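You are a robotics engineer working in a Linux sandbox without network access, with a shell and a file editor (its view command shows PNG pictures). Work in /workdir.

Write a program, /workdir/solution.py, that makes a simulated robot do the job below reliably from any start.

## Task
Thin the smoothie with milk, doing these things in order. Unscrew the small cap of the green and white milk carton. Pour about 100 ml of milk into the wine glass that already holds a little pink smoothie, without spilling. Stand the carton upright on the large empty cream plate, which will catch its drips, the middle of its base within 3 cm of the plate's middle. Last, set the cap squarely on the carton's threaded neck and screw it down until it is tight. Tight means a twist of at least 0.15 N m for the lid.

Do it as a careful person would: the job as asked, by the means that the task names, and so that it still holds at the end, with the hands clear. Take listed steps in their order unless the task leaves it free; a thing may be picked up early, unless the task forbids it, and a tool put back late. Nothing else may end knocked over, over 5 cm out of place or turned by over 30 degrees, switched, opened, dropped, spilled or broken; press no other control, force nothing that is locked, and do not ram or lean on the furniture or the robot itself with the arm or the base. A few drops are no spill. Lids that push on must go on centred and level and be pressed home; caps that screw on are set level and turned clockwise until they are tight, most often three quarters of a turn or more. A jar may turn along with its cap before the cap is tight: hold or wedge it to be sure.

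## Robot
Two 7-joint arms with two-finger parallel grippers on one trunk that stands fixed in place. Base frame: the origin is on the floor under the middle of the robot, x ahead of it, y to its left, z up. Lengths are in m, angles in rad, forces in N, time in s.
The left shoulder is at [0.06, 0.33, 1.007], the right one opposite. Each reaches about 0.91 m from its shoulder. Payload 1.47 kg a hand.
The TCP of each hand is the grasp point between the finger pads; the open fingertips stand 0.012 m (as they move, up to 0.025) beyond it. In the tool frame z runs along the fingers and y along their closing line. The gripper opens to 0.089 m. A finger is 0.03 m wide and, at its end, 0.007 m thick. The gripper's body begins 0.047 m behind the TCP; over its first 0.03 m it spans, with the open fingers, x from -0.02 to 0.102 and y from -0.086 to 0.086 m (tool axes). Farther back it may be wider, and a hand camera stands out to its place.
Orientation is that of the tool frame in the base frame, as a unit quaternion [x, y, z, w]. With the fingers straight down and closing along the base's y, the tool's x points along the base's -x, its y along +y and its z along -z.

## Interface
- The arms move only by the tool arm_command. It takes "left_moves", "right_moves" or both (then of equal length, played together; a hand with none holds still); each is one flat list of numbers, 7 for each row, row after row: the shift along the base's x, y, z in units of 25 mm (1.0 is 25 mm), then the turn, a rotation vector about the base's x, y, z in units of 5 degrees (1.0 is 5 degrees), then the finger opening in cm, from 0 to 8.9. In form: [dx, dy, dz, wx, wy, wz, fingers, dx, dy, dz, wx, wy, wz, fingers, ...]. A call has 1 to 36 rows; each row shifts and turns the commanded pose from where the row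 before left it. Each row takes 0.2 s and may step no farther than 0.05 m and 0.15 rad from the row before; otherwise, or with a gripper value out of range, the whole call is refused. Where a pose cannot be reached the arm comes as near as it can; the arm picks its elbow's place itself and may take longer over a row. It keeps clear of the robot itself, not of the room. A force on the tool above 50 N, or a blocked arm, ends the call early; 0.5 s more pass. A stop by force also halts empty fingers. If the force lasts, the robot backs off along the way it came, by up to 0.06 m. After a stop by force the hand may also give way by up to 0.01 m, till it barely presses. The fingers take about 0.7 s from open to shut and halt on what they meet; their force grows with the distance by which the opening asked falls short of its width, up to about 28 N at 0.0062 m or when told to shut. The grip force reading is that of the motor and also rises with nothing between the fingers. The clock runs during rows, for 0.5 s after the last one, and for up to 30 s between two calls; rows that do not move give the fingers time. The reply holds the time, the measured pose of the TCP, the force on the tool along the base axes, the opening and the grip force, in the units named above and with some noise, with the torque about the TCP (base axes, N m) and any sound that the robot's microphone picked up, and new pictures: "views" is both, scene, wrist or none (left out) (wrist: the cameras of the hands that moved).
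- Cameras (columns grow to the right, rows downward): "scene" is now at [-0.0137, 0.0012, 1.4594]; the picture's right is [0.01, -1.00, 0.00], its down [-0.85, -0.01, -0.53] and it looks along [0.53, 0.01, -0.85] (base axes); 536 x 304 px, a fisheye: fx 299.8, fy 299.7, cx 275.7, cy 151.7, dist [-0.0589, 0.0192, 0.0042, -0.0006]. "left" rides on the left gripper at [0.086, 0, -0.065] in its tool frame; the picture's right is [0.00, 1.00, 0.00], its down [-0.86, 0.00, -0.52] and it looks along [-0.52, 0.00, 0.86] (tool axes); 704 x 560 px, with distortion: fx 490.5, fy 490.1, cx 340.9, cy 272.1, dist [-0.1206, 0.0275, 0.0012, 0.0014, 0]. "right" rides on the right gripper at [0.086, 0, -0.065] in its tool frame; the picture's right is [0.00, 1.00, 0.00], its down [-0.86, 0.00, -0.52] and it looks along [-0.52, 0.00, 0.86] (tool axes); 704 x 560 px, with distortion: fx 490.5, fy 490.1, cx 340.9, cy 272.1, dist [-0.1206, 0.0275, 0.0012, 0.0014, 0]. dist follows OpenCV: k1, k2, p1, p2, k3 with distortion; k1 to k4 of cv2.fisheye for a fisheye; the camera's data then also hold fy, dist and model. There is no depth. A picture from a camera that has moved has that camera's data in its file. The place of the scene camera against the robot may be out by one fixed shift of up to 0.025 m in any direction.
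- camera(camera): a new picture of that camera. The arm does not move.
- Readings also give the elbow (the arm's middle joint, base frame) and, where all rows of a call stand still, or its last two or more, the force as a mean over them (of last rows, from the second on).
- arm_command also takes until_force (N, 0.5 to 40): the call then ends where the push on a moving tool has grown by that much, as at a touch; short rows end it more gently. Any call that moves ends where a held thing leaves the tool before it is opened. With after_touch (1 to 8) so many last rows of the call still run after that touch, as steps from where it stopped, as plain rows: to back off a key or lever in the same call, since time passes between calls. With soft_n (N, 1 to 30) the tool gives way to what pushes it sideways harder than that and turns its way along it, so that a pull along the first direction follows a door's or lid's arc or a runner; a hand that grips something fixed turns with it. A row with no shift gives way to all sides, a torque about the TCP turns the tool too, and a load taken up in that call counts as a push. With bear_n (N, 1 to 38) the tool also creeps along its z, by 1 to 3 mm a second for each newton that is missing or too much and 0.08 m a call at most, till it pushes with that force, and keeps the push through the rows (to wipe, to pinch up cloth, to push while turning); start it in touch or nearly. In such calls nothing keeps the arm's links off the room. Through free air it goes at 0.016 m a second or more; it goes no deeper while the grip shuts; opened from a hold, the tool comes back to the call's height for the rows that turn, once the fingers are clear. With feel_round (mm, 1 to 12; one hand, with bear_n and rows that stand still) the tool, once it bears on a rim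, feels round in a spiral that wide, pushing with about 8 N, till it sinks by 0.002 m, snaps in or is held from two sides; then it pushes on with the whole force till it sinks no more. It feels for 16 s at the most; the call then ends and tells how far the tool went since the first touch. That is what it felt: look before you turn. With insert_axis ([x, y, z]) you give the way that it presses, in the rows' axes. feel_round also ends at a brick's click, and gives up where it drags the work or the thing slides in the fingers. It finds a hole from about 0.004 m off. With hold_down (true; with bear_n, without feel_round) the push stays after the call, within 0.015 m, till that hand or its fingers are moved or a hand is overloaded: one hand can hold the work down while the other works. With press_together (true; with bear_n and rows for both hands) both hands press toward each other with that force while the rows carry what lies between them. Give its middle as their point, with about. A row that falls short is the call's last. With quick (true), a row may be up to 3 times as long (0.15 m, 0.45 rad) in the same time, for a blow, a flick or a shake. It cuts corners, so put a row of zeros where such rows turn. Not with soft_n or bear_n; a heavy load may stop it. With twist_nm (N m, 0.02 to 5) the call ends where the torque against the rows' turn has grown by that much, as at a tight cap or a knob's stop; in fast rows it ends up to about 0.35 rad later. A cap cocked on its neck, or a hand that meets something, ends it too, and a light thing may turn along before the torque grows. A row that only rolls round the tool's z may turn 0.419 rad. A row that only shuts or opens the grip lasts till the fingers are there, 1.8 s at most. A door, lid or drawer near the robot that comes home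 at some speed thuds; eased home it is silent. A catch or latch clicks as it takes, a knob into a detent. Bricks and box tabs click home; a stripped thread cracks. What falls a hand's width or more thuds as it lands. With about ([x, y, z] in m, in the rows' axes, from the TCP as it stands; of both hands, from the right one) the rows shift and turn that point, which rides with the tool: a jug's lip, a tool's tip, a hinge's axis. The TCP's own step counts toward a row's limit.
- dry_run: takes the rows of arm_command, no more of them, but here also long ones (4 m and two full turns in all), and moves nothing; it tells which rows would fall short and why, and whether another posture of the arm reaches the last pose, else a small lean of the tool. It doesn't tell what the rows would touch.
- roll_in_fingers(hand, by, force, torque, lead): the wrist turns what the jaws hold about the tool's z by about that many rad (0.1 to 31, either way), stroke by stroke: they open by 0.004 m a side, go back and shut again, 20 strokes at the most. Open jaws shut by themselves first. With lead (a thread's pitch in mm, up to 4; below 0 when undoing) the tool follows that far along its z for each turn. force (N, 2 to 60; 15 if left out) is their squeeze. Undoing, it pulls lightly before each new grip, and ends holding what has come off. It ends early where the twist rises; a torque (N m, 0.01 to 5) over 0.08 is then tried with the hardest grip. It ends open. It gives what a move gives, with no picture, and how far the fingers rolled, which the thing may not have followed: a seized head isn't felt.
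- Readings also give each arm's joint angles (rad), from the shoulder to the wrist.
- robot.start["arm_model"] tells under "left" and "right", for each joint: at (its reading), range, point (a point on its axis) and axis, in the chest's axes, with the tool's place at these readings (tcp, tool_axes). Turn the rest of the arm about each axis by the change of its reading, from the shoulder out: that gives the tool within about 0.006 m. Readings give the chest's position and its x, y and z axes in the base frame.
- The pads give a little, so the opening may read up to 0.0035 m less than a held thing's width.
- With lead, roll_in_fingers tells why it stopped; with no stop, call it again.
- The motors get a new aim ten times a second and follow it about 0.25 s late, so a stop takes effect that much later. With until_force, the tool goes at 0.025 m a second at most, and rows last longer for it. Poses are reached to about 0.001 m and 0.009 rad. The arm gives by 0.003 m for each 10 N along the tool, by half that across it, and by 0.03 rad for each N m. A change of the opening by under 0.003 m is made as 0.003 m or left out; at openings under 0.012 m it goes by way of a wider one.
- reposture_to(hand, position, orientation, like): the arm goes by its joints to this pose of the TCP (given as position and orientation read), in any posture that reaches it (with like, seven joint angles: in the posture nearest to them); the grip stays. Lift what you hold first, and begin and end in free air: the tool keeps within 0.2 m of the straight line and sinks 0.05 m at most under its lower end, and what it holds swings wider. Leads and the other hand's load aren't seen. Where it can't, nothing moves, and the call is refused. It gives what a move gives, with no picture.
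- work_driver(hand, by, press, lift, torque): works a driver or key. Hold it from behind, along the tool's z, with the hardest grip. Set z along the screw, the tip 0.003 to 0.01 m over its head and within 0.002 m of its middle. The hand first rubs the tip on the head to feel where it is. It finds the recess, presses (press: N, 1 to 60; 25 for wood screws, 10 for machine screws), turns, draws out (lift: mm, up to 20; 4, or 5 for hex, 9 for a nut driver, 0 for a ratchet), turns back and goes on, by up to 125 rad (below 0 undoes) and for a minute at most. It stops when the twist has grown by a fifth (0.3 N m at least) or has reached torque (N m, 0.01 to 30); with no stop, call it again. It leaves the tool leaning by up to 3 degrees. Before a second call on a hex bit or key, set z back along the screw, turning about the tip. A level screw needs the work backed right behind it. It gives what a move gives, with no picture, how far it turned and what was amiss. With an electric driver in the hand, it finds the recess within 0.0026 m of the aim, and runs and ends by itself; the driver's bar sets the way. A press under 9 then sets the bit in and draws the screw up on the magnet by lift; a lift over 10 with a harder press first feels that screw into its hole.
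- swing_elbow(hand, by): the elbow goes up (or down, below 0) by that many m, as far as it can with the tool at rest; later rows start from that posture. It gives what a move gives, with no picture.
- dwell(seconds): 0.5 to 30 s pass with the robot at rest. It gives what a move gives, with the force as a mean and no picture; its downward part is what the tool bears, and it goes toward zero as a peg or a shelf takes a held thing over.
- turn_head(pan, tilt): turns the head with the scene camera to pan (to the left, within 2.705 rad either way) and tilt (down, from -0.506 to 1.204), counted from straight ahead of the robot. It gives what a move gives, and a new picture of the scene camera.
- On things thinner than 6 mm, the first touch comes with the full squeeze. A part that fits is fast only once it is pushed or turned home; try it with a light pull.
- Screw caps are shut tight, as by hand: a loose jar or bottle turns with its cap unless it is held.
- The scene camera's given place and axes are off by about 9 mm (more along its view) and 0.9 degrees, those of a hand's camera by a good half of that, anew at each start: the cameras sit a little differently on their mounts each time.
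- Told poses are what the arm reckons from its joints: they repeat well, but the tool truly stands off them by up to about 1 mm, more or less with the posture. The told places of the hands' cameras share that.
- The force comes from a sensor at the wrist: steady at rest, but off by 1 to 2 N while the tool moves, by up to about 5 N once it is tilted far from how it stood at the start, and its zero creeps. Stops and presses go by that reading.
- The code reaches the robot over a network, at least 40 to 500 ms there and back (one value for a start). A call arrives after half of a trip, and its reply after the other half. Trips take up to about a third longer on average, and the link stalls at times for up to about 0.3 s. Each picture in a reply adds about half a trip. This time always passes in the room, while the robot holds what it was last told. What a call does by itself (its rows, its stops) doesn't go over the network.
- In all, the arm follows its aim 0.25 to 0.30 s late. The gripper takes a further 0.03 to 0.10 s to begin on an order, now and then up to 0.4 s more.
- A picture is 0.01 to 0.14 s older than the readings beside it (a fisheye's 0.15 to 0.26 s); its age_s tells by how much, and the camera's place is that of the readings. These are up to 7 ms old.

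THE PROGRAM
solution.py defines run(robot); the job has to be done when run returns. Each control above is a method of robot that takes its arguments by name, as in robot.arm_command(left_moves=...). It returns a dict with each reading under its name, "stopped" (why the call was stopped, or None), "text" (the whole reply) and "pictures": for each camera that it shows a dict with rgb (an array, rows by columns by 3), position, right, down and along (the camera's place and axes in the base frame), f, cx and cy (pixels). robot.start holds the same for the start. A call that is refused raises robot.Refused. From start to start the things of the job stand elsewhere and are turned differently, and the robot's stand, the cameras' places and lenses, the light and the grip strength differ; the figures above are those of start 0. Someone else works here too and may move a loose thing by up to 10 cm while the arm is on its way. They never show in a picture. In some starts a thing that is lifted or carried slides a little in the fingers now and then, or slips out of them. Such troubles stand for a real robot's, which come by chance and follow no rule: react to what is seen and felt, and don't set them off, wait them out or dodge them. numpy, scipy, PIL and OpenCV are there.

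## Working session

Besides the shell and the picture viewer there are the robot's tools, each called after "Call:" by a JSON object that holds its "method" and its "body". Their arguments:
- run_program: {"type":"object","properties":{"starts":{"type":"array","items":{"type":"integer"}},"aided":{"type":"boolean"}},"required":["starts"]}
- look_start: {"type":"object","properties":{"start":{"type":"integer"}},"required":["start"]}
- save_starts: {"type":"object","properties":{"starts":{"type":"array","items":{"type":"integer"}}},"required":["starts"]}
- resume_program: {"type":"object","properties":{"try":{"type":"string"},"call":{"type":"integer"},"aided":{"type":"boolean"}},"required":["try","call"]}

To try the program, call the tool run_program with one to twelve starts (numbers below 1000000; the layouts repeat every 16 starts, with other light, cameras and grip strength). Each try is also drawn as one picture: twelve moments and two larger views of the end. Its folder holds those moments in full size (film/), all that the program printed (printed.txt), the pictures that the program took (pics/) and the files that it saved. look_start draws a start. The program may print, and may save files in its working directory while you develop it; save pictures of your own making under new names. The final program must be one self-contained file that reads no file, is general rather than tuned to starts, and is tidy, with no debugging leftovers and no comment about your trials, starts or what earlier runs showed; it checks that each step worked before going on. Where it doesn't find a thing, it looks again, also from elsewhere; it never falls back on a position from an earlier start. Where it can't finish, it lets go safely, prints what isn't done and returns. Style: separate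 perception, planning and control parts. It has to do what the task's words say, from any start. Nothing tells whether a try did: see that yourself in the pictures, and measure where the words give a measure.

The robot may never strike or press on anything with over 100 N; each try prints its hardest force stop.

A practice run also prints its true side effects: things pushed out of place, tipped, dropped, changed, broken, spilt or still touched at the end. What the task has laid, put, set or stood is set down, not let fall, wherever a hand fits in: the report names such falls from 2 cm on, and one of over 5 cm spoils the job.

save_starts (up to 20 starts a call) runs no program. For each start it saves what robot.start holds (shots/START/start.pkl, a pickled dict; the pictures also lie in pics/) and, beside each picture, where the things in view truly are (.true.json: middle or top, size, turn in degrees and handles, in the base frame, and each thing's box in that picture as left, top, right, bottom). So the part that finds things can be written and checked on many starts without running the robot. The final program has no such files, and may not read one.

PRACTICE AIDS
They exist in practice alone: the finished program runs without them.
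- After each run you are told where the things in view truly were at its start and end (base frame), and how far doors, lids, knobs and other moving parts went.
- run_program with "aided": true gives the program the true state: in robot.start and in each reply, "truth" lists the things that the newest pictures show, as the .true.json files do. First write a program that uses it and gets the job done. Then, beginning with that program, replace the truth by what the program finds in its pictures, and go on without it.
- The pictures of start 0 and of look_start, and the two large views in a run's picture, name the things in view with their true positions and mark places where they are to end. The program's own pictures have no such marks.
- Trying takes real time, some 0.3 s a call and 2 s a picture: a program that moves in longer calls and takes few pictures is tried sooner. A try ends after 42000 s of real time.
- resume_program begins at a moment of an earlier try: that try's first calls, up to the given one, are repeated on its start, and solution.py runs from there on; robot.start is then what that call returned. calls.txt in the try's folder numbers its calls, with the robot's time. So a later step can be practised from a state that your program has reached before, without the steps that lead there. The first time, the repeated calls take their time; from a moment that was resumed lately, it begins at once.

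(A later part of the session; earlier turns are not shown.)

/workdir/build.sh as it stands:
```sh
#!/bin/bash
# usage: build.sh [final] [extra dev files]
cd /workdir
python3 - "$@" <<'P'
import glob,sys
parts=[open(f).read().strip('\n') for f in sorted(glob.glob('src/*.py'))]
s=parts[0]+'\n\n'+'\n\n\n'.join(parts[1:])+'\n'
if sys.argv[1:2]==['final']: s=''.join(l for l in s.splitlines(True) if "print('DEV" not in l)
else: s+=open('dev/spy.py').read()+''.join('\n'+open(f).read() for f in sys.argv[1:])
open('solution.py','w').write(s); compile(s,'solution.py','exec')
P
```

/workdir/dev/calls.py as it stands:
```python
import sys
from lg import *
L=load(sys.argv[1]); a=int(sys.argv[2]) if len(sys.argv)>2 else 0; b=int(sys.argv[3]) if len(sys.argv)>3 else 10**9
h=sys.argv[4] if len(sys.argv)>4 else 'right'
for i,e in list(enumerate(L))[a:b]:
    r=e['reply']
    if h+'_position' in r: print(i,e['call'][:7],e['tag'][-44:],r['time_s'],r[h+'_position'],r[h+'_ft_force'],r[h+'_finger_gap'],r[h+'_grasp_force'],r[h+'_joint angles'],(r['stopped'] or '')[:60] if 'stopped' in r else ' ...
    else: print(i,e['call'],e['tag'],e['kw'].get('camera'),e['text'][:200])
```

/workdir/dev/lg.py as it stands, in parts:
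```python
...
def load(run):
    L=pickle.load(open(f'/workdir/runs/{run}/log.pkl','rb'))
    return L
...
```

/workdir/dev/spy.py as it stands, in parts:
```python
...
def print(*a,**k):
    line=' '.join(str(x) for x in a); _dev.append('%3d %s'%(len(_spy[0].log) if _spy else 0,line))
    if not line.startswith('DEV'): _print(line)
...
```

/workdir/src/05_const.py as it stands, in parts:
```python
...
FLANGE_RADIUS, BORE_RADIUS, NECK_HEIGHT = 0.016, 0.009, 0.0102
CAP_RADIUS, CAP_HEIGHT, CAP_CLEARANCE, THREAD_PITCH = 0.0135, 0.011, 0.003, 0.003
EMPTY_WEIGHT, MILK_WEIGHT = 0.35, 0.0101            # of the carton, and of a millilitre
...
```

```bash
cd /workdir && python3 - <<'P'
import ast,re,collections
s=open('solution.py').read()
t=ast.parse(s)
names=set()
for n in ast.walk(t):
    if isinstance(n,(ast.FunctionDef,ast.ClassDef)): names.add(n.name)
    elif isinstance(n,ast.Name) and isinstance(n.ctx,ast.Store): names.add(n.id)
    elif isinstance(n,ast.Attribute) and isinstance(n.ctx,ast.Store): names.add(n.attr)
    elif isinstance(n,ast.arg): names.add(n.arg)
for n in sorted(names):
    if len(re.findall(r'\b'+re.escape(n)+r'\b',s))<2: print('once',n)
# locals stored but not loaded
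for f in ast.walk(t):
    if isinstance(f,ast.FunctionDef):
        st={n.id for n in ast.walk(f) if isinstance(n,ast.Name) and isinstance(n.ctx,ast.Store)}|{a.arg for a in f.args.args}
        ld={n.id for n in ast.walk(f) if isinstance(n,ast.Name) and isinstance(n.ctx,ast.Load)}
        u=st-ld-{'_','self'}
        if u: print(f.name,u)
P
grep -n "DEV" src/*.py; cd dev && python3 calls.py 018_start108 92 112 2>&1 | cut -c1-220
```

```text
once CAP_HEIGHT
once run
src/60_job.py:146:        print('DEV top slide', hand.position[2] - grip_height, 'lift', lift, 'spot', self.spot, 'milk', self.milk)
src/60_job.py:171:        print('DEV grip', self.hold.first_flange, hand.camera.mount_error)
src/60_job.py:216:        print('DEV touch', felt[2], flange)
src/60_job.py:268:            print('DEV touched', hand.position - seat)
src/60_job.py:272:            print('DEV seated', hand.position - seat, hand.reading("ft_force"))
src/60_job.py:294:        print('DEV lift', lift, tight)
src/60_job.py:331:        print('DEV hold', self.hold.shift, '%.3f' % self.hold.pitch, 'LOST' * self.hold.lost)
src/60_job.py:389:        print('DEV set down', hand.in_base(self.hold.base))
src/60_job.py:423:        print('DEV left camera helps')
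src/60_job.py:448:                print('DEV glass', self.pool, self.first_level, 'moved %.3f' % level_distance(seen, aim))
src/60_job.py:507:            print('DEV pour %.1f tilt %.1f seen %.0f flow %.1f' % (clock, tilt / DEGREE, self.poured, flow), in_sight)
src/60_job.py:512:        print('DEV poured', self.poured)
src/60_job.py:527:                print('DEV plate', self.plate, 'moved %.3f' % level_distance(seen, aim))
src/60_job.py:549:        print('DEV to plate: lift', lift, 'slant', (heading - side_heading(self.right, place)) / DEGREE)
src/60_job.py:577:            print('DEV final', carton, plate)
92 arm_com stand_on_plate/watch_plate 191.2 [0.4595, -0.1073, 0.9208] [0.0, -0.4, -3.2] 0.0588 12.8 [-0.401, 0.536, 1.382, 2.695, -2.173, 1.819, 2.59] 
93 arm_com stand_on_plate/watch_plate 193.7 [0.4595, -0.1073, 0.9208] [-0.3, -0.5, -3.2] 0.0588 12.6 [-0.401, 0.536, 1.382, 2.695, -2.173, 1.819, 2.592] 
94 camera stand_on_plate/watch_plate left 
95 dry_run stand_on_plate/heading_at None every row is in reach
96 camera stand_on_plate/follow_carton right 
97 arm_com stand_on_plate/carry 198.4 [0.4572, 0.0828, 0.9239] [-0.1, -0.6, -3.3] 0.0588 13.1 [0.01, 0.719, 1.162, 2.375, -2.436, 1.693, 2.398] 
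98 camera stand_on_plate left 
99 camera stand_on_plate/set_down/follow_carton right 
100 arm_com stand_on_plate/set_down 207.7 [0.4572, 0.0826, 0.8879] [-0.1, -0.4, -3.1] 0.0588 13.3 [0.094, 0.798, 1.056, 2.356, -2.492, 1.749, 2.442] 
101 arm_com stand_on_plate/set_down 211.7 [0.4575, 0.0821, 0.8743] [-0.1, -0.6, -3.2] 0.0588 13.2 [0.113, 0.838, 1.028, 2.349, -2.522, 1.773, 2.447] stopped in row 16 (right hand): the force on the tool change
102 arm_com stand_on_plate/set_down 213.4 [0.4565, 0.0836, 0.8745] [0.1, -0.5, -2.9] 0.0588 13.6 [0.117, 0.84, 1.028, 2.346, -2.52, 1.775, 2.447] stopped in row 4 (right hand): the force on the tool changed
103 arm_com stand_on_plate/set_down 214.6 [0.4571, 0.0826, 0.8747] [0.1, -0.4, -0.2] 0.0752 0.1 [0.115, 0.838, 1.028, 2.347, -2.52, 1.773, 2.447] 
104 arm_com stand_on_plate/grip_again 216.5 [0.4498, 0.0825, 0.8551] [0.0, -0.4, -0.1] 0.0752 0.1 [0.195, 0.899, 0.949, 2.337, -2.567, 1.866, 2.492] 
105 camera stand_on_plate/grip_again/locate_in_hand/follow_carton right 
106 arm_com stand_on_plate/grip_again 218.6 [0.4571, 0.0842, 0.8563] [-0.3, -0.6, 0.1] 0.0752 0.1 [0.19, 0.895, 0.944, 2.321, -2.576, 1.845, 2.487] 
107 camera stand_on_plate/grip_again/locate_in_hand/follow_carton right 
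108 arm_com stand_on_plate/grip_again/squeeze_carton 221.0 [0.4574, 0.0839, 0.8565] [-0.2, -0.7, -0.1] 0.0584 15.6 [0.19, 0.894, 0.944, 2.321, -2.576, 1.845, 2.487] 
109 camera stand_on_plate/grip_again/locate_in_hand/follow_carton right 
110 arm_com screw_on/seat_cap/look_at_neck 228.0 [0.4574, 0.0839, 0.8565] [-0.5, -0.6, 0.0] 0.0584 15.4 [0.19, 0.894, 0.944, 2.321, -2.576, 1.845, 2.489] 
111 camera screw_on/seat_cap/look_at_neck left 
```

```bash
cd /workdir && python3 - <<'P'
p='src/05_const.py'
s=open(p).read()
s=s.replace("CAP_RADIUS, CAP_HEIGHT, CAP_CLEARANCE, THREAD_PITCH = 0.0135, 0.011, 0.003, 0.003","CAP_RADIUS, CAP_CLEARANCE, THREAD_PITCH = 0.0135, 0.003, 0.003")
open(p,'w').write(s)
P
grep -n "CAP_HEIGHT" src/*.py; ./build.sh final && grep -c DEV solution.py; ls runs | tail -15; ls runs/018_start108/pics | head -80 | tr '\n' ' '
```

```text
0
017_start45
017_start47
017_start57
018_start100
018_start101
018_start102
018_start103
018_start104
018_start105
018_start106
018_start107
018_start108
018_start109
018_start110
018_start111
000_left.json 000_left.png 000_right.json 000_right.png 000_scene.json 000_scene.png 004_right.json 004_right.png 019_right.json 019_right.png 021_right.json 021_right.png 024_right.json 024_right.png 026_right.json 026_right.png 032_right.json 032_right.png 036_left.json 036_left.png 038_left.json 038_left.png 041_left.json 041_left.png 043_left.json 043_left.png 049_left.json 049_left.png 050_right.json 050_right.png 065_left.json 065_left.png 068_right.json 068_right.png 070_right.json 070_right.png 073_right.json 073_right.png 075_right.json 075_right.png 076_left.json 076_left.png 078_right.json 078_right.png 079_left.json 079_left.png 083_left.json 083_left.png 085_left.json 085_left.png 087_left.json 087_left.png 089_left.json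 089_left.png 091_left.json 091_left.png 094_left.json 094_left.png 096_left.json 096_left.png 098_left.json 098_left.png 100_left.json 100_left.png 102_left.json 102_left.png 106_left.json 106_left.png 110_right.json 110_right.png 115_left.json 115_left.png 117_right.json 117_right.png 119_left.json 119_left.png 120_right.json 120_right.png 127_right.json 127_right.png 
```

Call:
{"method": "run_program", "body": {"starts": [208,209,210,211,212,213,214,215,216,217,218,219]}}

```text
start 208: the program ran to its end; ended at 276 s after 136 calls; force stops 0; side effects: none; picture: runs/019_start208/film.png
truly, at the start (base frame, m): long life milk carton middle [0.659, -0.075, 0.861], turned 97.0 degrees; wine glass middle [0.861, 0.124, 0.86], turned 54.0 degrees; side plate middle [0.51, 0.201, 0.77], turned -116.0 degrees; lid middle [0.659, -0.075, 0.961], turned 97.0 degrees
truly, at the end (base frame, m): long life milk carton middle [0.51, 0.2, 0.868], turned -166.0 degrees; wine glass middle [0.861, 0.124, 0.86], turned 54.0 degrees; side plate middle [0.51, 0.201, 0.77], turned -116.0 degrees; lid middle [0.51, 0.2, 0.967], turned -96.0 degrees; sponge middle [0.705, 0.375, 0.776]; paper straw middle [0.823, 0.386, 0.868], turned -84.0 degrees
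Done: about 99 ml poured, the carton stands on the plate, and its cap is tight.

start 209: the program ran to its end; ended at 321 s after 152 calls; force stops 0; side effects: none; picture: runs/019_start209/film.png
truly, at the start (base frame, m): long life milk carton middle [0.518, -0.283, 0.861], turned 137.0 degrees; wine glass middle [0.813, 0.037, 0.86], turned 27.0 degrees; side plate middle [0.459, 0.347, 0.77], turned 8.0 degrees; lid middle [0.518, -0.283, 0.961], turned 137.0 degrees
truly, at the end (base frame, m): long life milk carton middle [0.458, 0.346, 0.868], turned -157.0 degrees; wine glass middle [0.813, 0.037, 0.86], turned 27.0 degrees; side plate middle [0.459, 0.347, 0.77], turned 8.0 degrees; lid middle [0.458, 0.346, 0.967], turned -68.0 degrees; sponge middle [0.655, 0.325, 0.776]; paper straw middle [0.745, 0.385, 0.868], turned 145.0 degrees; paper straw middle [0.752, 0.391, 0.868], turned 134.0 degrees; paper straw middle [0.772, 0.336, 0.868], turned -84.0 degrees; paper straw middle [0.785, 0.34, 0.868], turned -50.0 degrees; paper straw middle [0.792, 0.346, 0.868], turned -37.0 degrees; glass of straws middle [0.769, 0.366, 0.835], turned -90.0 degrees; paper straw middle [0.792, 0.387, 0.868], turned 48.0 degrees; paper straw middle [0.797, 0.353, 0.868], turned -26.0 degrees; paper straw middle [0.798, 0.376, 0.868], turned 15.0 degrees; paper straw middle [0.8, 0.362, 0.868], turned -14.0 degrees
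The cap slid in the fingers; it is gripped anew.
Done: about 95 ml poured, the carton stands on the plate, and its cap is tight.

start 210: the program ran to its end; ended at 300 s after 131 calls; force stops 0; side effects: none; picture: runs/019_start210/film.png
truly, at the start (base frame, m): long life milk carton middle [0.409, -0.088, 0.861], turned -164.0 degrees; wine glass middle [0.78, 0.011, 0.86], turned -101.0 degrees; side plate middle [0.387, 0.136, 0.77], turned -100.0 degrees; lid middle [0.409, -0.088, 0.961], turned -164.0 degrees
truly, at the end (base frame, m): long life milk carton middle [0.388, 0.136, 0.868], turned -161.0 degrees; wine glass middle [0.78, 0.011, 0.86], turned -101.0 degrees; side plate middle [0.387, 0.136, 0.77], turned -100.0 degrees; lid middle [0.388, 0.136, 0.967], turned -111.0 degrees; sponge middle [0.605, 0.275, 0.776]
Done: about 100 ml poured, the carton stands on the plate, and its cap is tight.

start 211: the program ran to its end; ended at 281 s after 133 calls; force stops 0; side effects: none; picture: runs/019_start211/film.png
truly, at the start (base frame, m): long life milk carton middle [0.48, -0.292, 0.861], turned 31.0 degrees; wine glass middle [0.584, -0.141, 0.86], turned -75.0 degrees; side plate middle [0.424, 0.205, 0.77], turned -77.0 degrees; lid middle [0.48, -0.292, 0.961], turned 31.0 degrees
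truly, at the end (base frame, m): long life milk carton middle [0.424, 0.204, 0.868], turned 21.0 degrees; wine glass middle [0.584, -0.141, 0.86], turned -75.0 degrees; side plate middle [0.424, 0.205, 0.77], turned -77.0 degrees; lid middle [0.424, 0.204, 0.967], turned 79.0 degrees; sponge middle [0.605, 0.275, 0.776]; paper straw middle [0.695, 0.335, 0.868], turned 145.0 degrees; paper straw middle [0.722, 0.286, 0.868], turned -84.0 degrees; paper straw middle [0.702, 0.341, 0.868], turned 134.0 degrees; paper straw middle [0.735, 0.29, 0.868], turned -50.0 degrees; paper straw middle [0.742, 0.296, 0.868], turned -37.0 degrees; paper straw middle [0.747, 0.303, 0.868], turned -26.0 degrees; glass of straws middle [0.719, 0.316, 0.835], turned -90.0 degrees; paper straw middle [0.75, 0.312, 0.868], turned -14.0 degrees; paper straw middle [0.742, 0.337, 0.868], turned 48.0 degrees; paper straw middle [0.748, 0.326, 0.868], turned 15.0 degrees
Done: about 105 ml poured, the carton stands on the plate, and its cap is tight.

start 212: the program ran to its end; ended at 271 s after 142 calls; force stops 0; side effects: none; picture: runs/019_start212/film.png
truly, at the start (base frame, m): long life milk carton middle [0.585, -0.069, 0.861], turned 151.0 degrees; wine glass middle [0.71, -0.006, 0.86], turned -135.0 degrees; side plate middle [0.528, 0.343, 0.77], turned 88.0 degrees; lid middle [0.585, -0.069, 0.961], turned 151.0 degrees
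truly, at the end (base frame, m): long life milk carton middle [0.527, 0.34, 0.868], turned -159.0 degrees; wine glass middle [0.71, -0.006, 0.86], turned -135.0 degrees; side plate middle [0.528, 0.343, 0.77], turned 88.0 degrees; lid middle [0.527, 0.34, 0.967], turned -80.0 degrees; sponge middle [0.705, 0.325, 0.776]; paper straw middle [0.795, 0.385, 0.868], turned 145.0 degrees; paper straw middle [0.802, 0.391, 0.868], turned 134.0 degrees; paper straw middle [0.822, 0.336, 0.868], turned -84.0 degrees; paper straw middle [0.835, 0.339, 0.868], turned -50.0 degrees; paper straw middle [0.842, 0.346, 0.868], turned -37.0 degrees; paper straw middle [0.842, 0.387, 0.868], turned 48.0 degrees; glass of straws middle [0.819, 0.366, 0.835], turned -90.0 degrees; paper straw middle [0.847, 0.353, 0.868], turned -26.0 degrees; paper straw middle [0.85, 0.362, 0.868], turned -14.0 degrees; paper straw middle [0.848, 0.376, 0.868], turned 15.0 degrees
Done: about 100 ml poured, the carton stands on the plate, and its cap is tight.

start 213: the program ran to its end; ended at 314 s after 132 calls; force stops 0; side effects: none; picture: runs/019_start213/film.png
truly, at the start (base frame, m): long life milk carton middle [0.433, -0.31, 0.861], turned 81.0 degrees; wine glass middle [0.771, -0.079, 0.86], turned -161.0 degrees; side plate middle [0.499, 0.056, 0.77], turned -49.0 degrees; lid middle [0.433, -0.31, 0.961], turned 81.0 degrees
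truly, at the end (base frame, m): long life milk carton middle [0.507, 0.057, 0.868], turned -174.0 degrees; wine glass middle [0.771, -0.079, 0.86], turned -161.0 degrees; side plate middle [0.499, 0.056, 0.77], turned -49.0 degrees; lid middle [0.507, 0.057, 0.967], turned -107.0 degrees; sponge middle [0.605, 0.275, 0.776]; paper straw middle [0.722, 0.286, 0.868], turned -84.0 degrees; paper straw middle [0.735, 0.29, 0.868], turned -50.0 degrees; paper straw middle [0.695, 0.335, 0.868], turned 145.0 degrees; paper straw middle [0.742, 0.296, 0.868], turned -37.0 degrees; paper straw middle [0.702, 0.341, 0.868], turned 134.0 degrees; paper straw middle [0.747, 0.303, 0.868], turned -26.0 degrees; paper straw middle [0.75, 0.312, 0.868], turned -14.0 degrees; shot glass of chia seeds middle [0.678, -0.208, 0.798], turned -90.0 degrees; glass of straws middle [0.719, 0.316, 0.835], turned -90.0 degrees; paper straw middle [0.748, 0.326, 0.868], turned 15.0 degrees; paper straw middle [0.742, 0.337, 0.868], turned 48.0 degrees
Done: about 106 ml poured, the carton stands on the plate, and its cap is tight.

start 214: the program ran to its end; ended at 293 s after 133 calls; force stops 0; side effects: none; picture: runs/019_start214/film.png
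truly, at the start (base frame, m): long life milk carton middle [0.603, -0.206, 0.861], turned 178.0 degrees; wine glass middle [0.793, 0.138, 0.86], turned 0.0 degrees; side plate middle [0.52, 0.177, 0.77], turned 116.0 degrees; lid middle [0.603, -0.206, 0.961], turned 178.0 degrees
truly, at the end (base frame, m): long life milk carton middle [0.522, 0.177, 0.868], turned -168.0 degrees; wine glass middle [0.793, 0.138, 0.86], turned 0.0 degrees; side plate middle [0.52, 0.177, 0.77], turned 116.0 degrees; lid middle [0.522, 0.177, 0.967], turned -90.0 degrees; sponge middle [0.705, 0.275, 0.776]; paper straw middle [0.795, 0.335, 0.868], turned 145.0 degrees; paper straw middle [0.822, 0.286, 0.868], turned -84.0 degrees; paper straw middle [0.802, 0.341, 0.868], turned 134.0 degrees; paper straw middle [0.835, 0.29, 0.868], turned -50.0 degrees; paper straw middle [0.842, 0.296, 0.868], turned -37.0 degrees; paper straw middle [0.847, 0.304, 0.868], turned -26.0 degrees; glass of straws middle [0.819, 0.316, 0.835], turned -90.0 degrees; paper straw middle [0.85, 0.312, 0.868], turned -14.0 degrees; paper straw middle [0.842, 0.337, 0.868], turned 48.0 degrees; paper straw middle [0.848, 0.326, 0.868], turned 15.0 degrees
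Done: about 95 ml poured, the carton stands on the plate, and its cap is tight.

start 215: the program ran to its end; ended at 305 s after 133 calls; force stops 0; side effects: none; picture: runs/019_start215/film.png
truly, at the start (base frame, m): long life milk carton middle [0.481, -0.241, 0.861], turned -74.0 degrees; wine glass middle [0.811, 0.104, 0.86], turned -124.0 degrees; side plate middle [0.508, 0.267, 0.77], turned 166.0 degrees; lid middle [0.481, -0.241, 0.961], turned -74.0 degrees
truly, at the end (base frame, m): long life milk carton middle [0.504, 0.267, 0.868], turned 18.0 degrees; wine glass middle [0.811, 0.104, 0.86], turned -124.0 degrees; side plate middle [0.508, 0.267, 0.77], turned 166.0 degrees; lid middle [0.504, 0.267, 0.967], turned 99.0 degrees; sponge middle [0.705, 0.375, 0.776]; paper straw middle [0.795, 0.435, 0.868], turned 145.0 degrees; paper straw middle [0.822, 0.386, 0.868], turned -84.0 degrees; paper straw middle [0.802, 0.441, 0.868], turned 134.0 degrees; paper straw middle [0.835, 0.39, 0.868], turned -50.0 degrees; paper straw middle [0.842, 0.396, 0.868], turned -37.0 degrees
Done: about 100 ml poured, the carton stands on the plate, and its cap is tight.

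start 216: the program ran to its end; ended at 288 s after 130 calls; force stops 0; side effects: none; picture: runs/019_start216/film.png
truly, at the start (base frame, m): long life milk carton middle [0.411, -0.163, 0.861], turned 128.0 degrees; wine glass middle [0.77, 0.199, 0.86], turned -86.0 degrees; side plate middle [0.481, 0.088, 0.77], turned 90.0 degrees; lid middle [0.411, -0.163, 0.961], turned 128.0 degrees
truly, at the end (base frame, m): long life milk carton middle [0.483, 0.087, 0.868], turned -171.0 degrees; wine glass middle [0.77, 0.199, 0.86], turned -86.0 degrees; side plate middle [0.481, 0.088, 0.77], turned 90.0 degrees; lid middle [0.483, 0.087, 0.967], turned -105.0 degrees; sponge middle [0.655, 0.325, 0.776]
Done: about 107 ml poured, the carton stands on the plate, and its cap is tight.

start 217: the program ran to its end; ended at 304 s after 129 calls; force stops 0; side effects: none; picture: runs/019_start217/film.png
truly, at the start (base frame, m): long life milk carton middle [0.45, -0.225, 0.861], turned 50.0 degrees; wine glass middle [0.656, 0.091, 0.86], turned -152.0 degrees; side plate middle [0.472, 0.24, 0.77], turned -98.0 degrees; lid middle [0.45, -0.225, 0.961], turned 50.0 degrees
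truly, at the end (base frame, m): long life milk carton middle [0.47, 0.24, 0.868], turned 19.0 degrees; wine glass middle [0.656, 0.091, 0.86], turned -152.0 degrees; side plate middle [0.472, 0.24, 0.77], turned -98.0 degrees; lid middle [0.47, 0.24, 0.967], turned 85.0 degrees; sponge middle [0.655, 0.325, 0.776]; paper straw middle [0.745, 0.385, 0.868], turned 145.0 degrees; paper straw middle [0.772, 0.336, 0.868], turned -84.0 degrees; paper straw middle [0.752, 0.391, 0.868], turned 134.0 degrees; paper straw middle [0.785, 0.34, 0.868], turned -50.0 degrees; paper straw middle [0.792, 0.346, 0.868], turned -37.0 degrees; paper straw middle [0.797, 0.354, 0.868], turned -26.0 degrees; glass of straws middle [0.769, 0.366, 0.835], turned -90.0 degrees; paper straw middle [0.8, 0.362, 0.868], turned -14.0 degrees; paper straw middle [0.792, 0.387, 0.868], turned 48.0 degrees; paper straw middle [0.798, 0.376, 0.868], turned 15.0 degrees
Done: about 95 ml poured, the carton stands on the plate, and its cap is tight.

start 218: the program ran to its end; ended at 290 s after 136 calls; force stops 0; side effects: none; picture: runs/019_start218/film.png
truly, at the start (base frame, m): long life milk carton middle [0.551, -0.115, 0.861], turned 148.0 degrees; wine glass middle [0.762, 0.178, 0.86], turned -61.0 degrees; side plate middle [0.428, 0.224, 0.77], turned -168.0 degrees; lid middle [0.551, -0.115, 0.961], turned 148.0 degrees
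truly, at the end (base frame, m): long life milk carton middle [0.429, 0.223, 0.868], turned -159.0 degrees; wine glass middle [0.762, 0.178, 0.86], turned -61.0 degrees; side plate middle [0.428, 0.224, 0.77], turned -168.0 degrees; lid middle [0.429, 0.223, 0.967], turned -89.0 degrees; sponge middle [0.605, 0.325, 0.776]; paper straw middle [0.695, 0.385, 0.868], turned 145.0 degrees; paper straw middle [0.722, 0.336, 0.868], turned -84.0 degrees; paper straw middle [0.702, 0.391, 0.868], turned 134.0 degrees; paper straw middle [0.735, 0.34, 0.868], turned -50.0 degrees; paper straw middle [0.742, 0.346, 0.868], turned -37.0 degrees; paper straw middle [0.747, 0.354, 0.868], turned -26.0 degrees; glass of straws middle [0.719, 0.366, 0.835], turned -90.0 degrees; paper straw middle [0.75, 0.362, 0.868], turned -14.0 degrees; paper straw middle [0.742, 0.387, 0.868], turned 48.0 degrees; paper straw middle [0.748, 0.376, 0.868], turned 15.0 degrees
Done: about 98 ml poured, the carton stands on the plate, and its cap is tight.

start 219: the program ran to its end; ended at 279 s after 142 calls; force stops 0; side effects: none; picture: runs/019_start219/film.png
truly, at the start (base frame, m): long life milk carton middle [0.526, 0.074, 0.861], turned -56.0 degrees; wine glass middle [0.648, 0.056, 0.86], turned -8.0 degrees; side plate middle [0.488, 0.257, 0.77], turned -100.0 degrees; lid middle [0.526, 0.074, 0.961], turned -56.0 degrees
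truly, at the end (base frame, m): long life milk carton middle [0.487, 0.256, 0.868], turned 18.0 degrees; wine glass middle [0.648, 0.056, 0.86], turned -8.0 degrees; side plate middle [0.488, 0.257, 0.77], turned -100.0 degrees; lid middle [0.487, 0.256, 0.967], turned 96.0 degrees; sponge middle [0.655, 0.325, 0.776]; paper straw middle [0.745, 0.385, 0.868], turned 145.0 degrees; paper straw middle [0.772, 0.336, 0.868], turned -84.0 degrees; paper straw middle [0.752, 0.391, 0.868], turned 134.0 degrees; paper straw middle [0.785, 0.34, 0.868], turned -50.0 degrees; paper straw middle [0.792, 0.346, 0.868], turned -37.0 degrees; paper straw middle [0.797, 0.354, 0.868], turned -26.0 degrees; glass of straws middle [0.769, 0.366, 0.835], turned -90.0 degrees; paper straw middle [0.8, 0.362, 0.868], turned -14.0 degrees; paper straw middle [0.792, 0.387, 0.868], turned 48.0 degrees; paper straw middle [0.798, 0.376, 0.868], turned 15.0 degrees
Done: about 108 ml poured, the carton stands on the plate, and its cap is tight.
```

View /workdir/runs/019_start209/film.png

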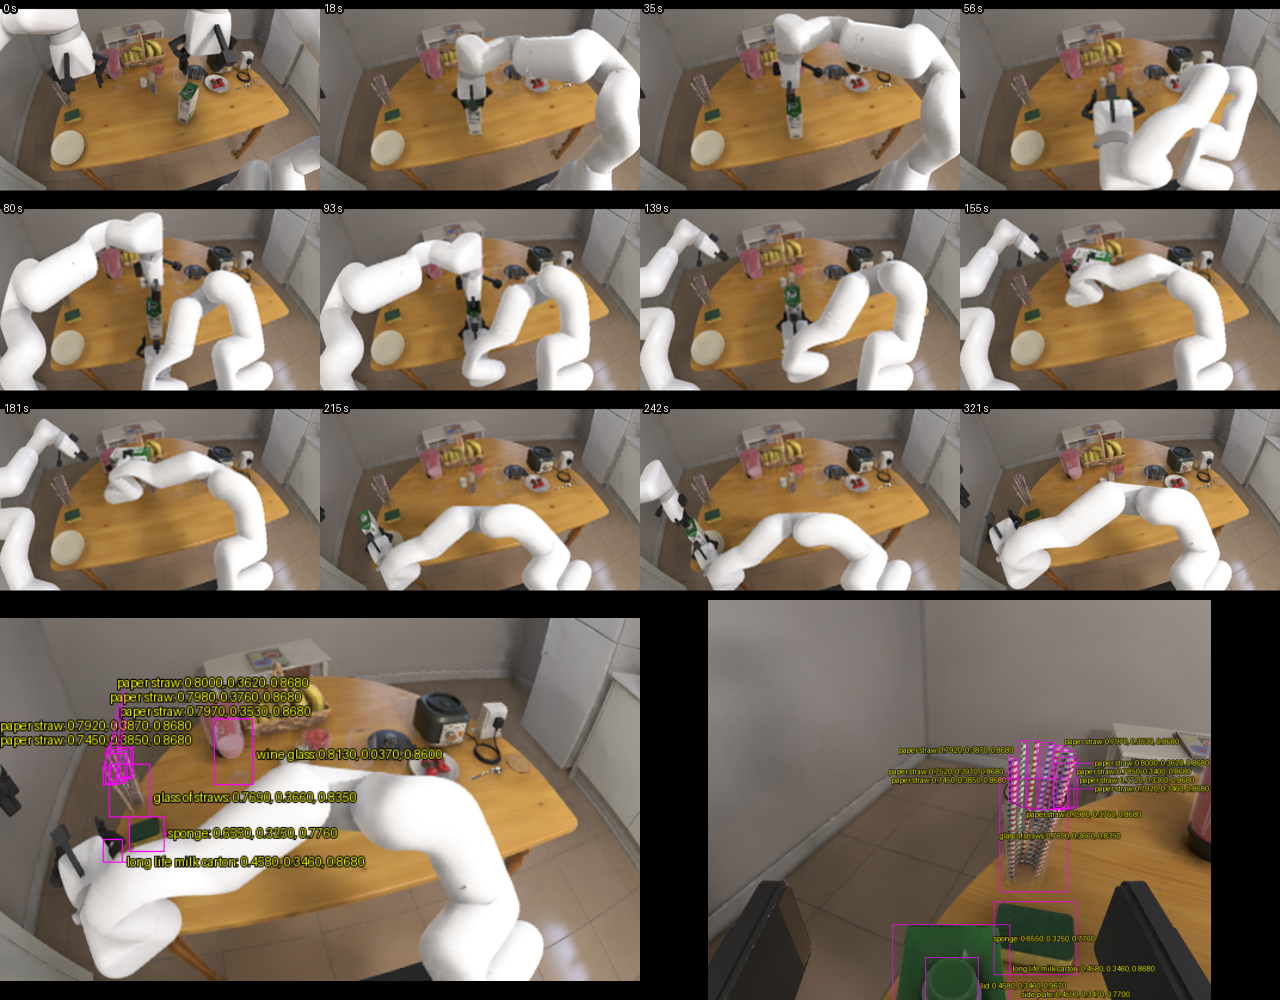

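```bash
cd /workdir && ls runs/019_start209 runs/019_start209/film && for d in runs/019_*; do echo $d $(grep -ci "thud\|crack" $d/calls.txt) $(tr '\n' '|' < $d/printed.txt | cut -c1-160); done; head -5 runs/019_start209/calls.txt | cut -c1-200
```

```text
runs/019_start209:
calls.txt
film
film.png
pics
printed.txt
solution.py

runs/019_start209/film:
00_0s.png
01_18s.png
02_35s.png
03_56s.png
04_80s.png
05_93s.png
06_139s.png
07_155s.png
08_181s.png
09_215s.png
10_242s.png
11_321s.png
runs/019_start208 0 Done: about 99 ml poured, the carton stands on the plate, and its cap is tight.|
runs/019_start209 0 The cap slid in the fingers; it is gripped anew.|Done: about 95 ml poured, the carton stands on the plate, and its cap is tight.|
runs/019_start210 0 Done: about 100 ml poured, the carton stands on the plate, and its cap is tight.|
runs/019_start211 0 Done: about 105 ml poured, the carton stands on the plate, and its cap is tight.|
runs/019_start212 0 Done: about 100 ml poured, the carton stands on the plate, and its cap is tight.|
runs/019_start213 0 Done: about 106 ml poured, the carton stands on the plate, and its cap is tight.|
runs/019_start214 0 Done: about 95 ml poured, the carton stands on the plate, and its cap is tight.|
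runs/019_start215 0 Done: about 100 ml poured, the carton stands on the plate, and its cap is tight.|
runs/019_start216 0 Done: about 107 ml poured, the carton stands on the plate, and its cap is tight.|
runs/019_start217 0 Done: about 95 ml poured, the carton stands on the plate, and its cap is tight.|
runs/019_start218 0 Done: about 98 ml poured, the carton stands on the plate, and its cap is tight.|
runs/019_start219 0 Done: about 108 ml poured, the carton stands on the plate, and its cap is tight.|
1 3.6 s arm_command
2 6.2 s arm_command
3 6.4 s camera
4 8.7 s arm_command
5 11.6 s arm_command
```

```bash
cd /workdir && cat dev/t12.py | head -40; mkdir -p v; python3 - <<'P'
import glob,cv2,numpy as np,json,os
tiles=[]
for d in sorted(glob.glob('runs/019_*')):
    L=sorted(glob.glob(d+'/pics/*_left.png'))
    im=cv2.imread(L[-1]); t=cv2.resize(im,(352,280),interpolation=cv2.INTER_AREA)
    cv2.putText(t,d[-3:],(5,20),0,0.7,(0,255,255),2); tiles.append(t)
cv2.imwrite('v/end019.png',np.vstack([np.hstack(tiles[i:i+4]) for i in range(0,12,4)]))
P
```

```text
import sys
from lg import *
L=load(sys.argv[1]); ims=[];lab=[]
t=0
for i,e in enumerate(L):
    r=e['reply']; t=r.get('time_s',t)
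    if e['call']=='camera' and 'left' in r['pics'] and i>int(sys.argv[2]):
        ims.append(img(r['pics']['left'])[280:560,190:500]); lab.append('%d %s %s'%(i,t,e['tag'].split('/')[-1][:10]))
k=np.unique(np.linspace(0,len(ims)-1,int(sys.argv[3])).round().astype(int))
sheet([ims[j] for j in k],'/workdir/v/a.png',6,0.66,[lab[j] for j in k])
```

View /workdir/v/end019.png

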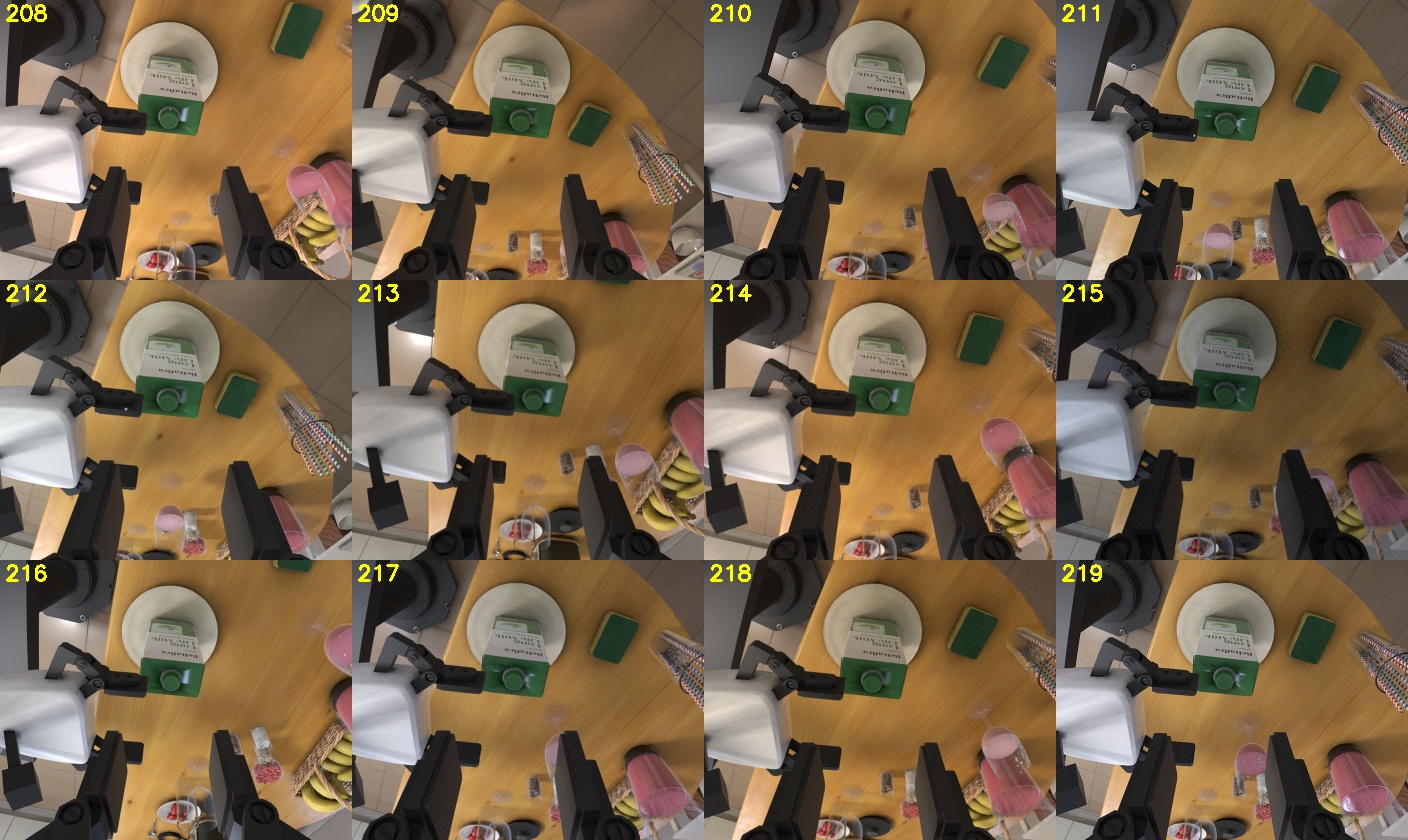

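Call:
{"method": "run_program", "body": {"starts": [220,221,222,223,224,225,226,227,236,237,238,239]}}

```text
start 220: the program ran to its end; ended at 284 s after 137 calls; force stops 0; side effects: none; picture: runs/020_start220/film.png
truly, at the start (base frame, m): long life milk carton middle [0.339, -0.134, 0.861], turned 76.0 degrees; wine glass middle [0.737, 0.078, 0.86], turned 15.0 degrees; side plate middle [0.465, 0.085, 0.77], turned -12.0 degrees; lid middle [0.339, -0.134, 0.961], turned 76.0 degrees
truly, at the end (base frame, m): long life milk carton middle [0.476, 0.086, 0.868], turned 10.0 degrees; wine glass middle [0.737, 0.078, 0.86], turned 15.0 degrees; side plate middle [0.465, 0.085, 0.77], turned -12.0 degrees; lid middle [0.476, 0.086, 0.967], turned 77.0 degrees; sponge middle [0.605, 0.275, 0.776]; paper straw middle [0.722, 0.286, 0.868], turned -84.0 degrees; paper straw middle [0.695, 0.335, 0.868], turned 145.0 degrees; paper straw middle [0.735, 0.29, 0.868], turned -50.0 degrees; paper straw middle [0.702, 0.341, 0.868], turned 134.0 degrees; paper straw middle [0.742, 0.296, 0.868], turned -37.0 degrees; paper straw middle [0.747, 0.303, 0.868], turned -26.0 degrees; paper straw middle [0.75, 0.312, 0.868], turned -14.0 degrees; glass of straws middle [0.719, 0.316, 0.835], turned -90.0 degrees; paper straw middle [0.748, 0.326, 0.868], turned 15.0 degrees; paper straw middle [0.742, 0.337, 0.868], turned 48.0 degrees
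Done: about 105 ml poured, the carton stands on the plate, and its cap is tight.

start 221: the program ran to its end; ended at 278 s after 139 calls; force stops 0; side effects: none; picture: runs/020_start221/film.png
truly, at the start (base frame, m): long life milk carton middle [0.554, -0.149, 0.861], turned 82.0 degrees; wine glass middle [0.755, -0.072, 0.86], turned -116.0 degrees; side plate middle [0.508, 0.057, 0.77], turned 144.0 degrees; lid middle [0.554, -0.149, 0.961], turned 82.0 degrees
truly, at the end (base frame, m): long life milk carton middle [0.509, 0.054, 0.868], turned -175.0 degrees; wine glass middle [0.755, -0.072, 0.86], turned -116.0 degrees; side plate middle [0.508, 0.057, 0.77], turned 144.0 degrees; lid middle [0.509, 0.054, 0.967], turned -106.0 degrees; sponge middle [0.655, 0.275, 0.776]; paper straw middle [0.772, 0.286, 0.868], turned -84.0 degrees; paper straw middle [0.745, 0.335, 0.868], turned 145.0 degrees; paper straw middle [0.785, 0.29, 0.868], turned -50.0 degrees
Done: about 96 ml poured, the carton stands on the plate, and its cap is tight.

start 222: the program ran to its end; ended at 309 s after 131 calls; force stops 0; side effects: none; picture: runs/020_start222/film.png
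truly, at the start (base frame, m): long life milk carton middle [0.447, -0.312, 0.861], turned -163.0 degrees; wine glass middle [0.77, 0.1, 0.86], turned -23.0 degrees; side plate middle [0.515, 0.014, 0.77], turned -67.0 degrees; lid middle [0.447, -0.312, 0.961], turned -163.0 degrees
truly, at the end (base frame, m): long life milk carton middle [0.512, 0.013, 0.868], turned -178.0 degrees; wine glass middle [0.77, 0.1, 0.86], turned -23.0 degrees; side plate middle [0.515, 0.014, 0.77], turned -67.0 degrees; lid middle [0.512, 0.013, 0.967], turned -108.0 degrees; sponge middle [0.655, 0.275, 0.776]; shot glass of chia seeds middle [0.728, -0.208, 0.798], turned -90.0 degrees
Done: about 109 ml poured, the carton stands on the plate, and its cap is tight.

start 223: the program ran to its end; ended at 328 s after 128 calls; force stops 0; side effects: none; picture: runs/020_start223/film.png
truly, at the start (base frame, m): long life milk carton middle [0.568, -0.404, 0.861], turned 84.0 degrees; wine glass middle [0.784, 0.063, 0.86], turned 169.0 degrees; side plate middle [0.487, 0.013, 0.77], turned 114.0 degrees; lid middle [0.568, -0.404, 0.961], turned 84.0 degrees
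truly, at the end (base frame, m): long life milk carton middle [0.486, 0.012, 0.868], turned -178.0 degrees; wine glass middle [0.784, 0.063, 0.86], turned 169.0 degrees; side plate middle [0.487, 0.013, 0.77], turned 114.0 degrees; lid middle [0.486, 0.012, 0.967], turned -119.0 degrees; sponge middle [0.655, 0.275, 0.776]
truly, parts that move: blender speed dial turns from 0 (shut) to 90 (open) degrees: 0 at the start, 0 to 0 on the way, 0 at the end
Done: about 96 ml poured, the carton stands on the plate, and its cap is tight.

start 224: the program ran to its end; ended at 327 s after 157 calls; force stops 0; side effects: none; picture: runs/020_start224/film.png
truly, at the start (base frame, m): long life milk carton middle [0.659, -0.075, 0.861], turned 97.0 degrees; wine glass middle [0.861, 0.124, 0.86], turned 54.0 degrees; side plate middle [0.51, 0.201, 0.77], turned -116.0 degrees
truly, at the end (base frame, m): long life milk carton middle [0.511, 0.201, 0.868], turned -166.0 degrees; wine glass middle [0.861, 0.124, 0.86], turned 54.0 degrees; side plate middle [0.51, 0.201, 0.77], turned -116.0 degrees; lid middle [0.511, 0.201, 0.967], turned -82.0 degrees; sponge middle [0.705, 0.375, 0.776]
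The carton slid in the fingers; it is gripped anew.
The carton slid in the fingers; it is gripped anew.
The cap slid in the fingers; it is gripped anew.
Done: about 98 ml poured, the carton stands on the plate, and its cap is tight.

start 225: the program ran to its end; ended at 279 s after 133 calls; force stops 0; side effects: none; picture: runs/020_start225/film.png
truly, at the start (base frame, m): long life milk carton middle [0.518, -0.283, 0.861], turned 137.0 degrees; wine glass middle [0.813, 0.037, 0.86], turned 27.0 degrees; side plate middle [0.459, 0.347, 0.77], turned 8.0 degrees; lid middle [0.518, -0.283, 0.961], turned 137.0 degrees
truly, at the end (base frame, m): long life milk carton middle [0.459, 0.347, 0.868], turned -155.0 degrees; wine glass middle [0.813, 0.037, 0.86], turned 27.0 degrees; side plate middle [0.459, 0.347, 0.77], turned 8.0 degrees; lid middle [0.459, 0.347, 0.967], turned -77.0 degrees; sponge middle [0.655, 0.325, 0.776]; paper straw middle [0.745, 0.385, 0.868], turned 145.0 degrees; paper straw middle [0.752, 0.391, 0.868], turned 134.0 degrees; paper straw middle [0.772, 0.336, 0.868], turned -84.0 degrees; paper straw middle [0.785, 0.34, 0.868], turned -50.0 degrees; paper straw middle [0.792, 0.346, 0.868], turned -37.0 degrees; paper straw middle [0.792, 0.387, 0.868], turned 48.0 degrees; glass of straws middle [0.769, 0.366, 0.835], turned -90.0 degrees; paper straw middle [0.797, 0.353, 0.868], turned -26.0 degrees; paper straw middle [0.798, 0.376, 0.868], turned 15.0 degrees; paper straw middle [0.8, 0.362, 0.868], turned -14.0 degrees
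Done: about 96 ml poured, the carton stands on the plate, and its cap is tight.

start 226: the program ran to its end; ended at 293 s after 135 calls; force stops 0; side effects: none; picture: runs/020_start226/film.png
truly, at the start (base frame, m): long life milk carton middle [0.409, -0.088, 0.861], turned -164.0 degrees; wine glass middle [0.78, 0.011, 0.86], turned -101.0 degrees; side plate middle [0.387, 0.136, 0.77], turned -100.0 degrees; lid middle [0.409, -0.088, 0.961], turned -164.0 degrees
truly, at the end (base frame, m): long life milk carton middle [0.385, 0.135, 0.868], turned -160.0 degrees; wine glass middle [0.78, 0.011, 0.86], turned -101.0 degrees; side plate middle [0.387, 0.136, 0.77], turned -100.0 degrees; lid middle [0.385, 0.135, 0.967], turned -113.0 degrees; sponge middle [0.605, 0.275, 0.776]
Done: about 105 ml poured, the carton stands on the plate, and its cap is tight.

start 227: the program ran to its end; ended at 307 s after 151 calls; force stops 0; side effects: none; picture: runs/020_start227/film.png
truly, at the start (base frame, m): long life milk carton middle [0.48, -0.292, 0.861], turned 31.0 degrees; wine glass middle [0.584, -0.141, 0.86], turned -75.0 degrees; side plate middle [0.424, 0.205, 0.77], turned -77.0 degrees; lid middle [0.48, -0.292, 0.961], turned 31.0 degrees
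truly, at the end (base frame, m): long life milk carton middle [0.426, 0.205, 0.868], turned 20.0 degrees; wine glass middle [0.584, -0.141, 0.86], turned -75.0 degrees; side plate middle [0.424, 0.205, 0.77], turned -77.0 degrees; lid middle [0.426, 0.205, 0.967], turned 81.0 degrees; sponge middle [0.605, 0.275, 0.776]; paper straw middle [0.695, 0.335, 0.868], turned 145.0 degrees; paper straw middle [0.722, 0.286, 0.868], turned -84.0 degrees; paper straw middle [0.702, 0.341, 0.868], turned 134.0 degrees; paper straw middle [0.735, 0.29, 0.868], turned -50.0 degrees; paper straw middle [0.742, 0.296, 0.868], turned -37.0 degrees; paper straw middle [0.747, 0.303, 0.868], turned -26.0 degrees; glass of straws middle [0.719, 0.316, 0.835], turned -90.0 degrees; paper straw middle [0.75, 0.312, 0.868], turned -14.0 degrees; paper straw middle [0.742, 0.337, 0.868], turned 48.0 degrees; paper straw middle [0.748, 0.326, 0.868], turned 15.0 degrees
The carton slid in the fingers; it is gripped anew.
Done: about 99 ml poured, the carton stands on the plate, and its cap is tight.

start 236: the program ran to its end; ended at 308 s after 150 calls; force stops 0; side effects: none; picture: runs/020_start236/film.png
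truly, at the start (base frame, m): long life milk carton middle [0.339, -0.134, 0.861], turned 76.0 degrees; wine glass middle [0.737, 0.078, 0.86], turned 15.0 degrees; side plate middle [0.465, 0.085, 0.77], turned -12.0 degrees; lid middle [0.339, -0.134, 0.961], turned 76.0 degrees
truly, at the end (base frame, m): long life milk carton middle [0.464, 0.086, 0.868], turned 9.0 degrees; wine glass middle [0.737, 0.078, 0.86], turned 15.0 degrees; side plate middle [0.465, 0.085, 0.77], turned -12.0 degrees; lid middle [0.464, 0.086, 0.967], turned 76.0 degrees; sponge middle [0.605, 0.275, 0.776]; paper straw middle [0.722, 0.286, 0.868], turned -84.0 degrees; paper straw middle [0.695, 0.335, 0.868], turned 145.0 degrees; paper straw middle [0.735, 0.29, 0.868], turned -50.0 degrees; paper straw middle [0.702, 0.341, 0.868], turned 134.0 degrees; paper straw middle [0.742, 0.296, 0.868], turned -37.0 degrees; paper straw middle [0.747, 0.303, 0.868], turned -26.0 degrees; paper straw middle [0.75, 0.312, 0.868], turned -14.0 degrees; glass of straws middle [0.719, 0.316, 0.835], turned -90.0 degrees
The carton slid in the fingers; it is gripped anew.
The carton slid in the fingers; it is gripped anew.
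Done: about 96 ml poured, the carton stands on the plate, and its cap is tight.

start 237: the program ran to its end; ended at 275 s after 136 calls; force stops 0; side effects: none; picture: runs/020_start237/film.png
truly, at the start (base frame, m): long life milk carton middle [0.554, -0.149, 0.861], turned 82.0 degrees; wine glass middle [0.755, -0.072, 0.86], turned -116.0 degrees; side plate middle [0.508, 0.057, 0.77], turned 144.0 degrees; lid middle [0.554, -0.149, 0.961], turned 82.0 degrees
truly, at the end (base frame, m): long life milk carton middle [0.509, 0.055, 0.868], turned -175.0 degrees; wine glass middle [0.755, -0.072, 0.86], turned -116.0 degrees; side plate middle [0.508, 0.057, 0.77], turned 144.0 degrees; lid middle [0.509, 0.055, 0.967], turned -112.0 degrees; sponge middle [0.655, 0.275, 0.776]; paper straw middle [0.772, 0.286, 0.868], turned -84.0 degrees; paper straw middle [0.745, 0.335, 0.868], turned 145.0 degrees; paper straw middle [0.785, 0.29, 0.868], turned -50.0 degrees; paper straw middle [0.752, 0.341, 0.868], turned 134.0 degrees
Done: about 96 ml poured, the carton stands on the plate, and its cap is tight.

start 238: the program ran to its end; ended at 294 s after 141 calls; force stops 0; side effects: none; picture: runs/020_start238/film.png
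truly, at the start (base frame, m): long life milk carton middle [0.447, -0.312, 0.861], turned -163.0 degrees; wine glass middle [0.77, 0.1, 0.86], turned -23.0 degrees; side plate middle [0.515, 0.014, 0.77], turned -67.0 degrees; lid middle [0.447, -0.312, 0.961], turned -163.0 degrees
truly, at the end (base frame, m): long life milk carton middle [0.512, 0.015, 0.868], turned -178.0 degrees; wine glass middle [0.77, 0.1, 0.86], turned -23.0 degrees; side plate middle [0.515, 0.014, 0.77], turned -67.0 degrees; lid middle [0.512, 0.015, 0.967], turned -110.0 degrees; sponge middle [0.655, 0.275, 0.776]; shot glass of chia seeds middle [0.728, -0.208, 0.798], turned -90.0 degrees
The carton slid in the fingers; it is gripped anew.
Done: about 99 ml poured, the carton stands on the plate, and its cap is tight.

start 239: the program ran to its end; ended at 276 s after 134 calls; force stops 0; side effects: none; picture: runs/020_start239/film.png
truly, at the start (base frame, m): long life milk carton middle [0.568, -0.404, 0.861], turned 84.0 degrees; wine glass middle [0.784, 0.063, 0.86], turned 169.0 degrees; side plate middle [0.487, 0.013, 0.77], turned 114.0 degrees; lid middle [0.568, -0.404, 0.961], turned 84.0 degrees
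truly, at the end (base frame, m): long life milk carton middle [0.488, 0.011, 0.868], turned -177.0 degrees; wine glass middle [0.784, 0.063, 0.86], turned 169.0 degrees; side plate middle [0.487, 0.013, 0.77], turned 114.0 degrees; lid middle [0.488, 0.011, 0.967], turned -120.0 degrees; sponge middle [0.655, 0.275, 0.776]
truly, parts that move: blender speed dial turns from 0 (shut) to 90 (open) degrees: 0 at the start, 0 to 0 on the way, 0 at the end
Done: about 106 ml poured, the carton stands on the plate, and its cap is tight.
```

```bash
cd /workdir && cmp solution.py runs/020_start239/solution.py && cmp solution.py runs/019_start208/solution.py && echo same && python3 - <<'P'
import glob,cv2,numpy as np,json,os
rows=[]
for d in sorted(glob.glob('runs/020_*')):
    L=sorted(glob.glob(d+'/pics/*_left.png'))
    J=[json.load(open(f[:-3]+'json')) for f in L]
    pos=np.array([j['position'] for j in J])
    # the longest run of pictures from one place is the watch on the glass
    runs=[[0]]
    for i in range(1,len(L)):
        if np.linalg.norm(pos[i]-pos[i-1])<0.004: runs[-1].append(i)
        else: runs.append([i])
    g=max(runs,key=len)
    crop=lambda f,y0,y1,x0,x1: cv2.resize(cv2.imread(f)[y0:y1,x0:x1],(170,200),interpolation=cv2.INTER_AREA)
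    t=np.hstack([crop(L[g[0]],60,340,222,460),crop(L[g[-1]],60,340,222,460),crop(L[-2],200,435,240,440),crop(L[-1],20,320,212,467)])
    cv2.putText(t,d[-3:],(5,20),0,0.7,(0,255,255),2); rows.append(t)
cv2.imwrite('v/end020.png',np.vstack([np.hstack(rows[i:i+2]) for i in range(0,12,2)]))
P
```

```text
same
```

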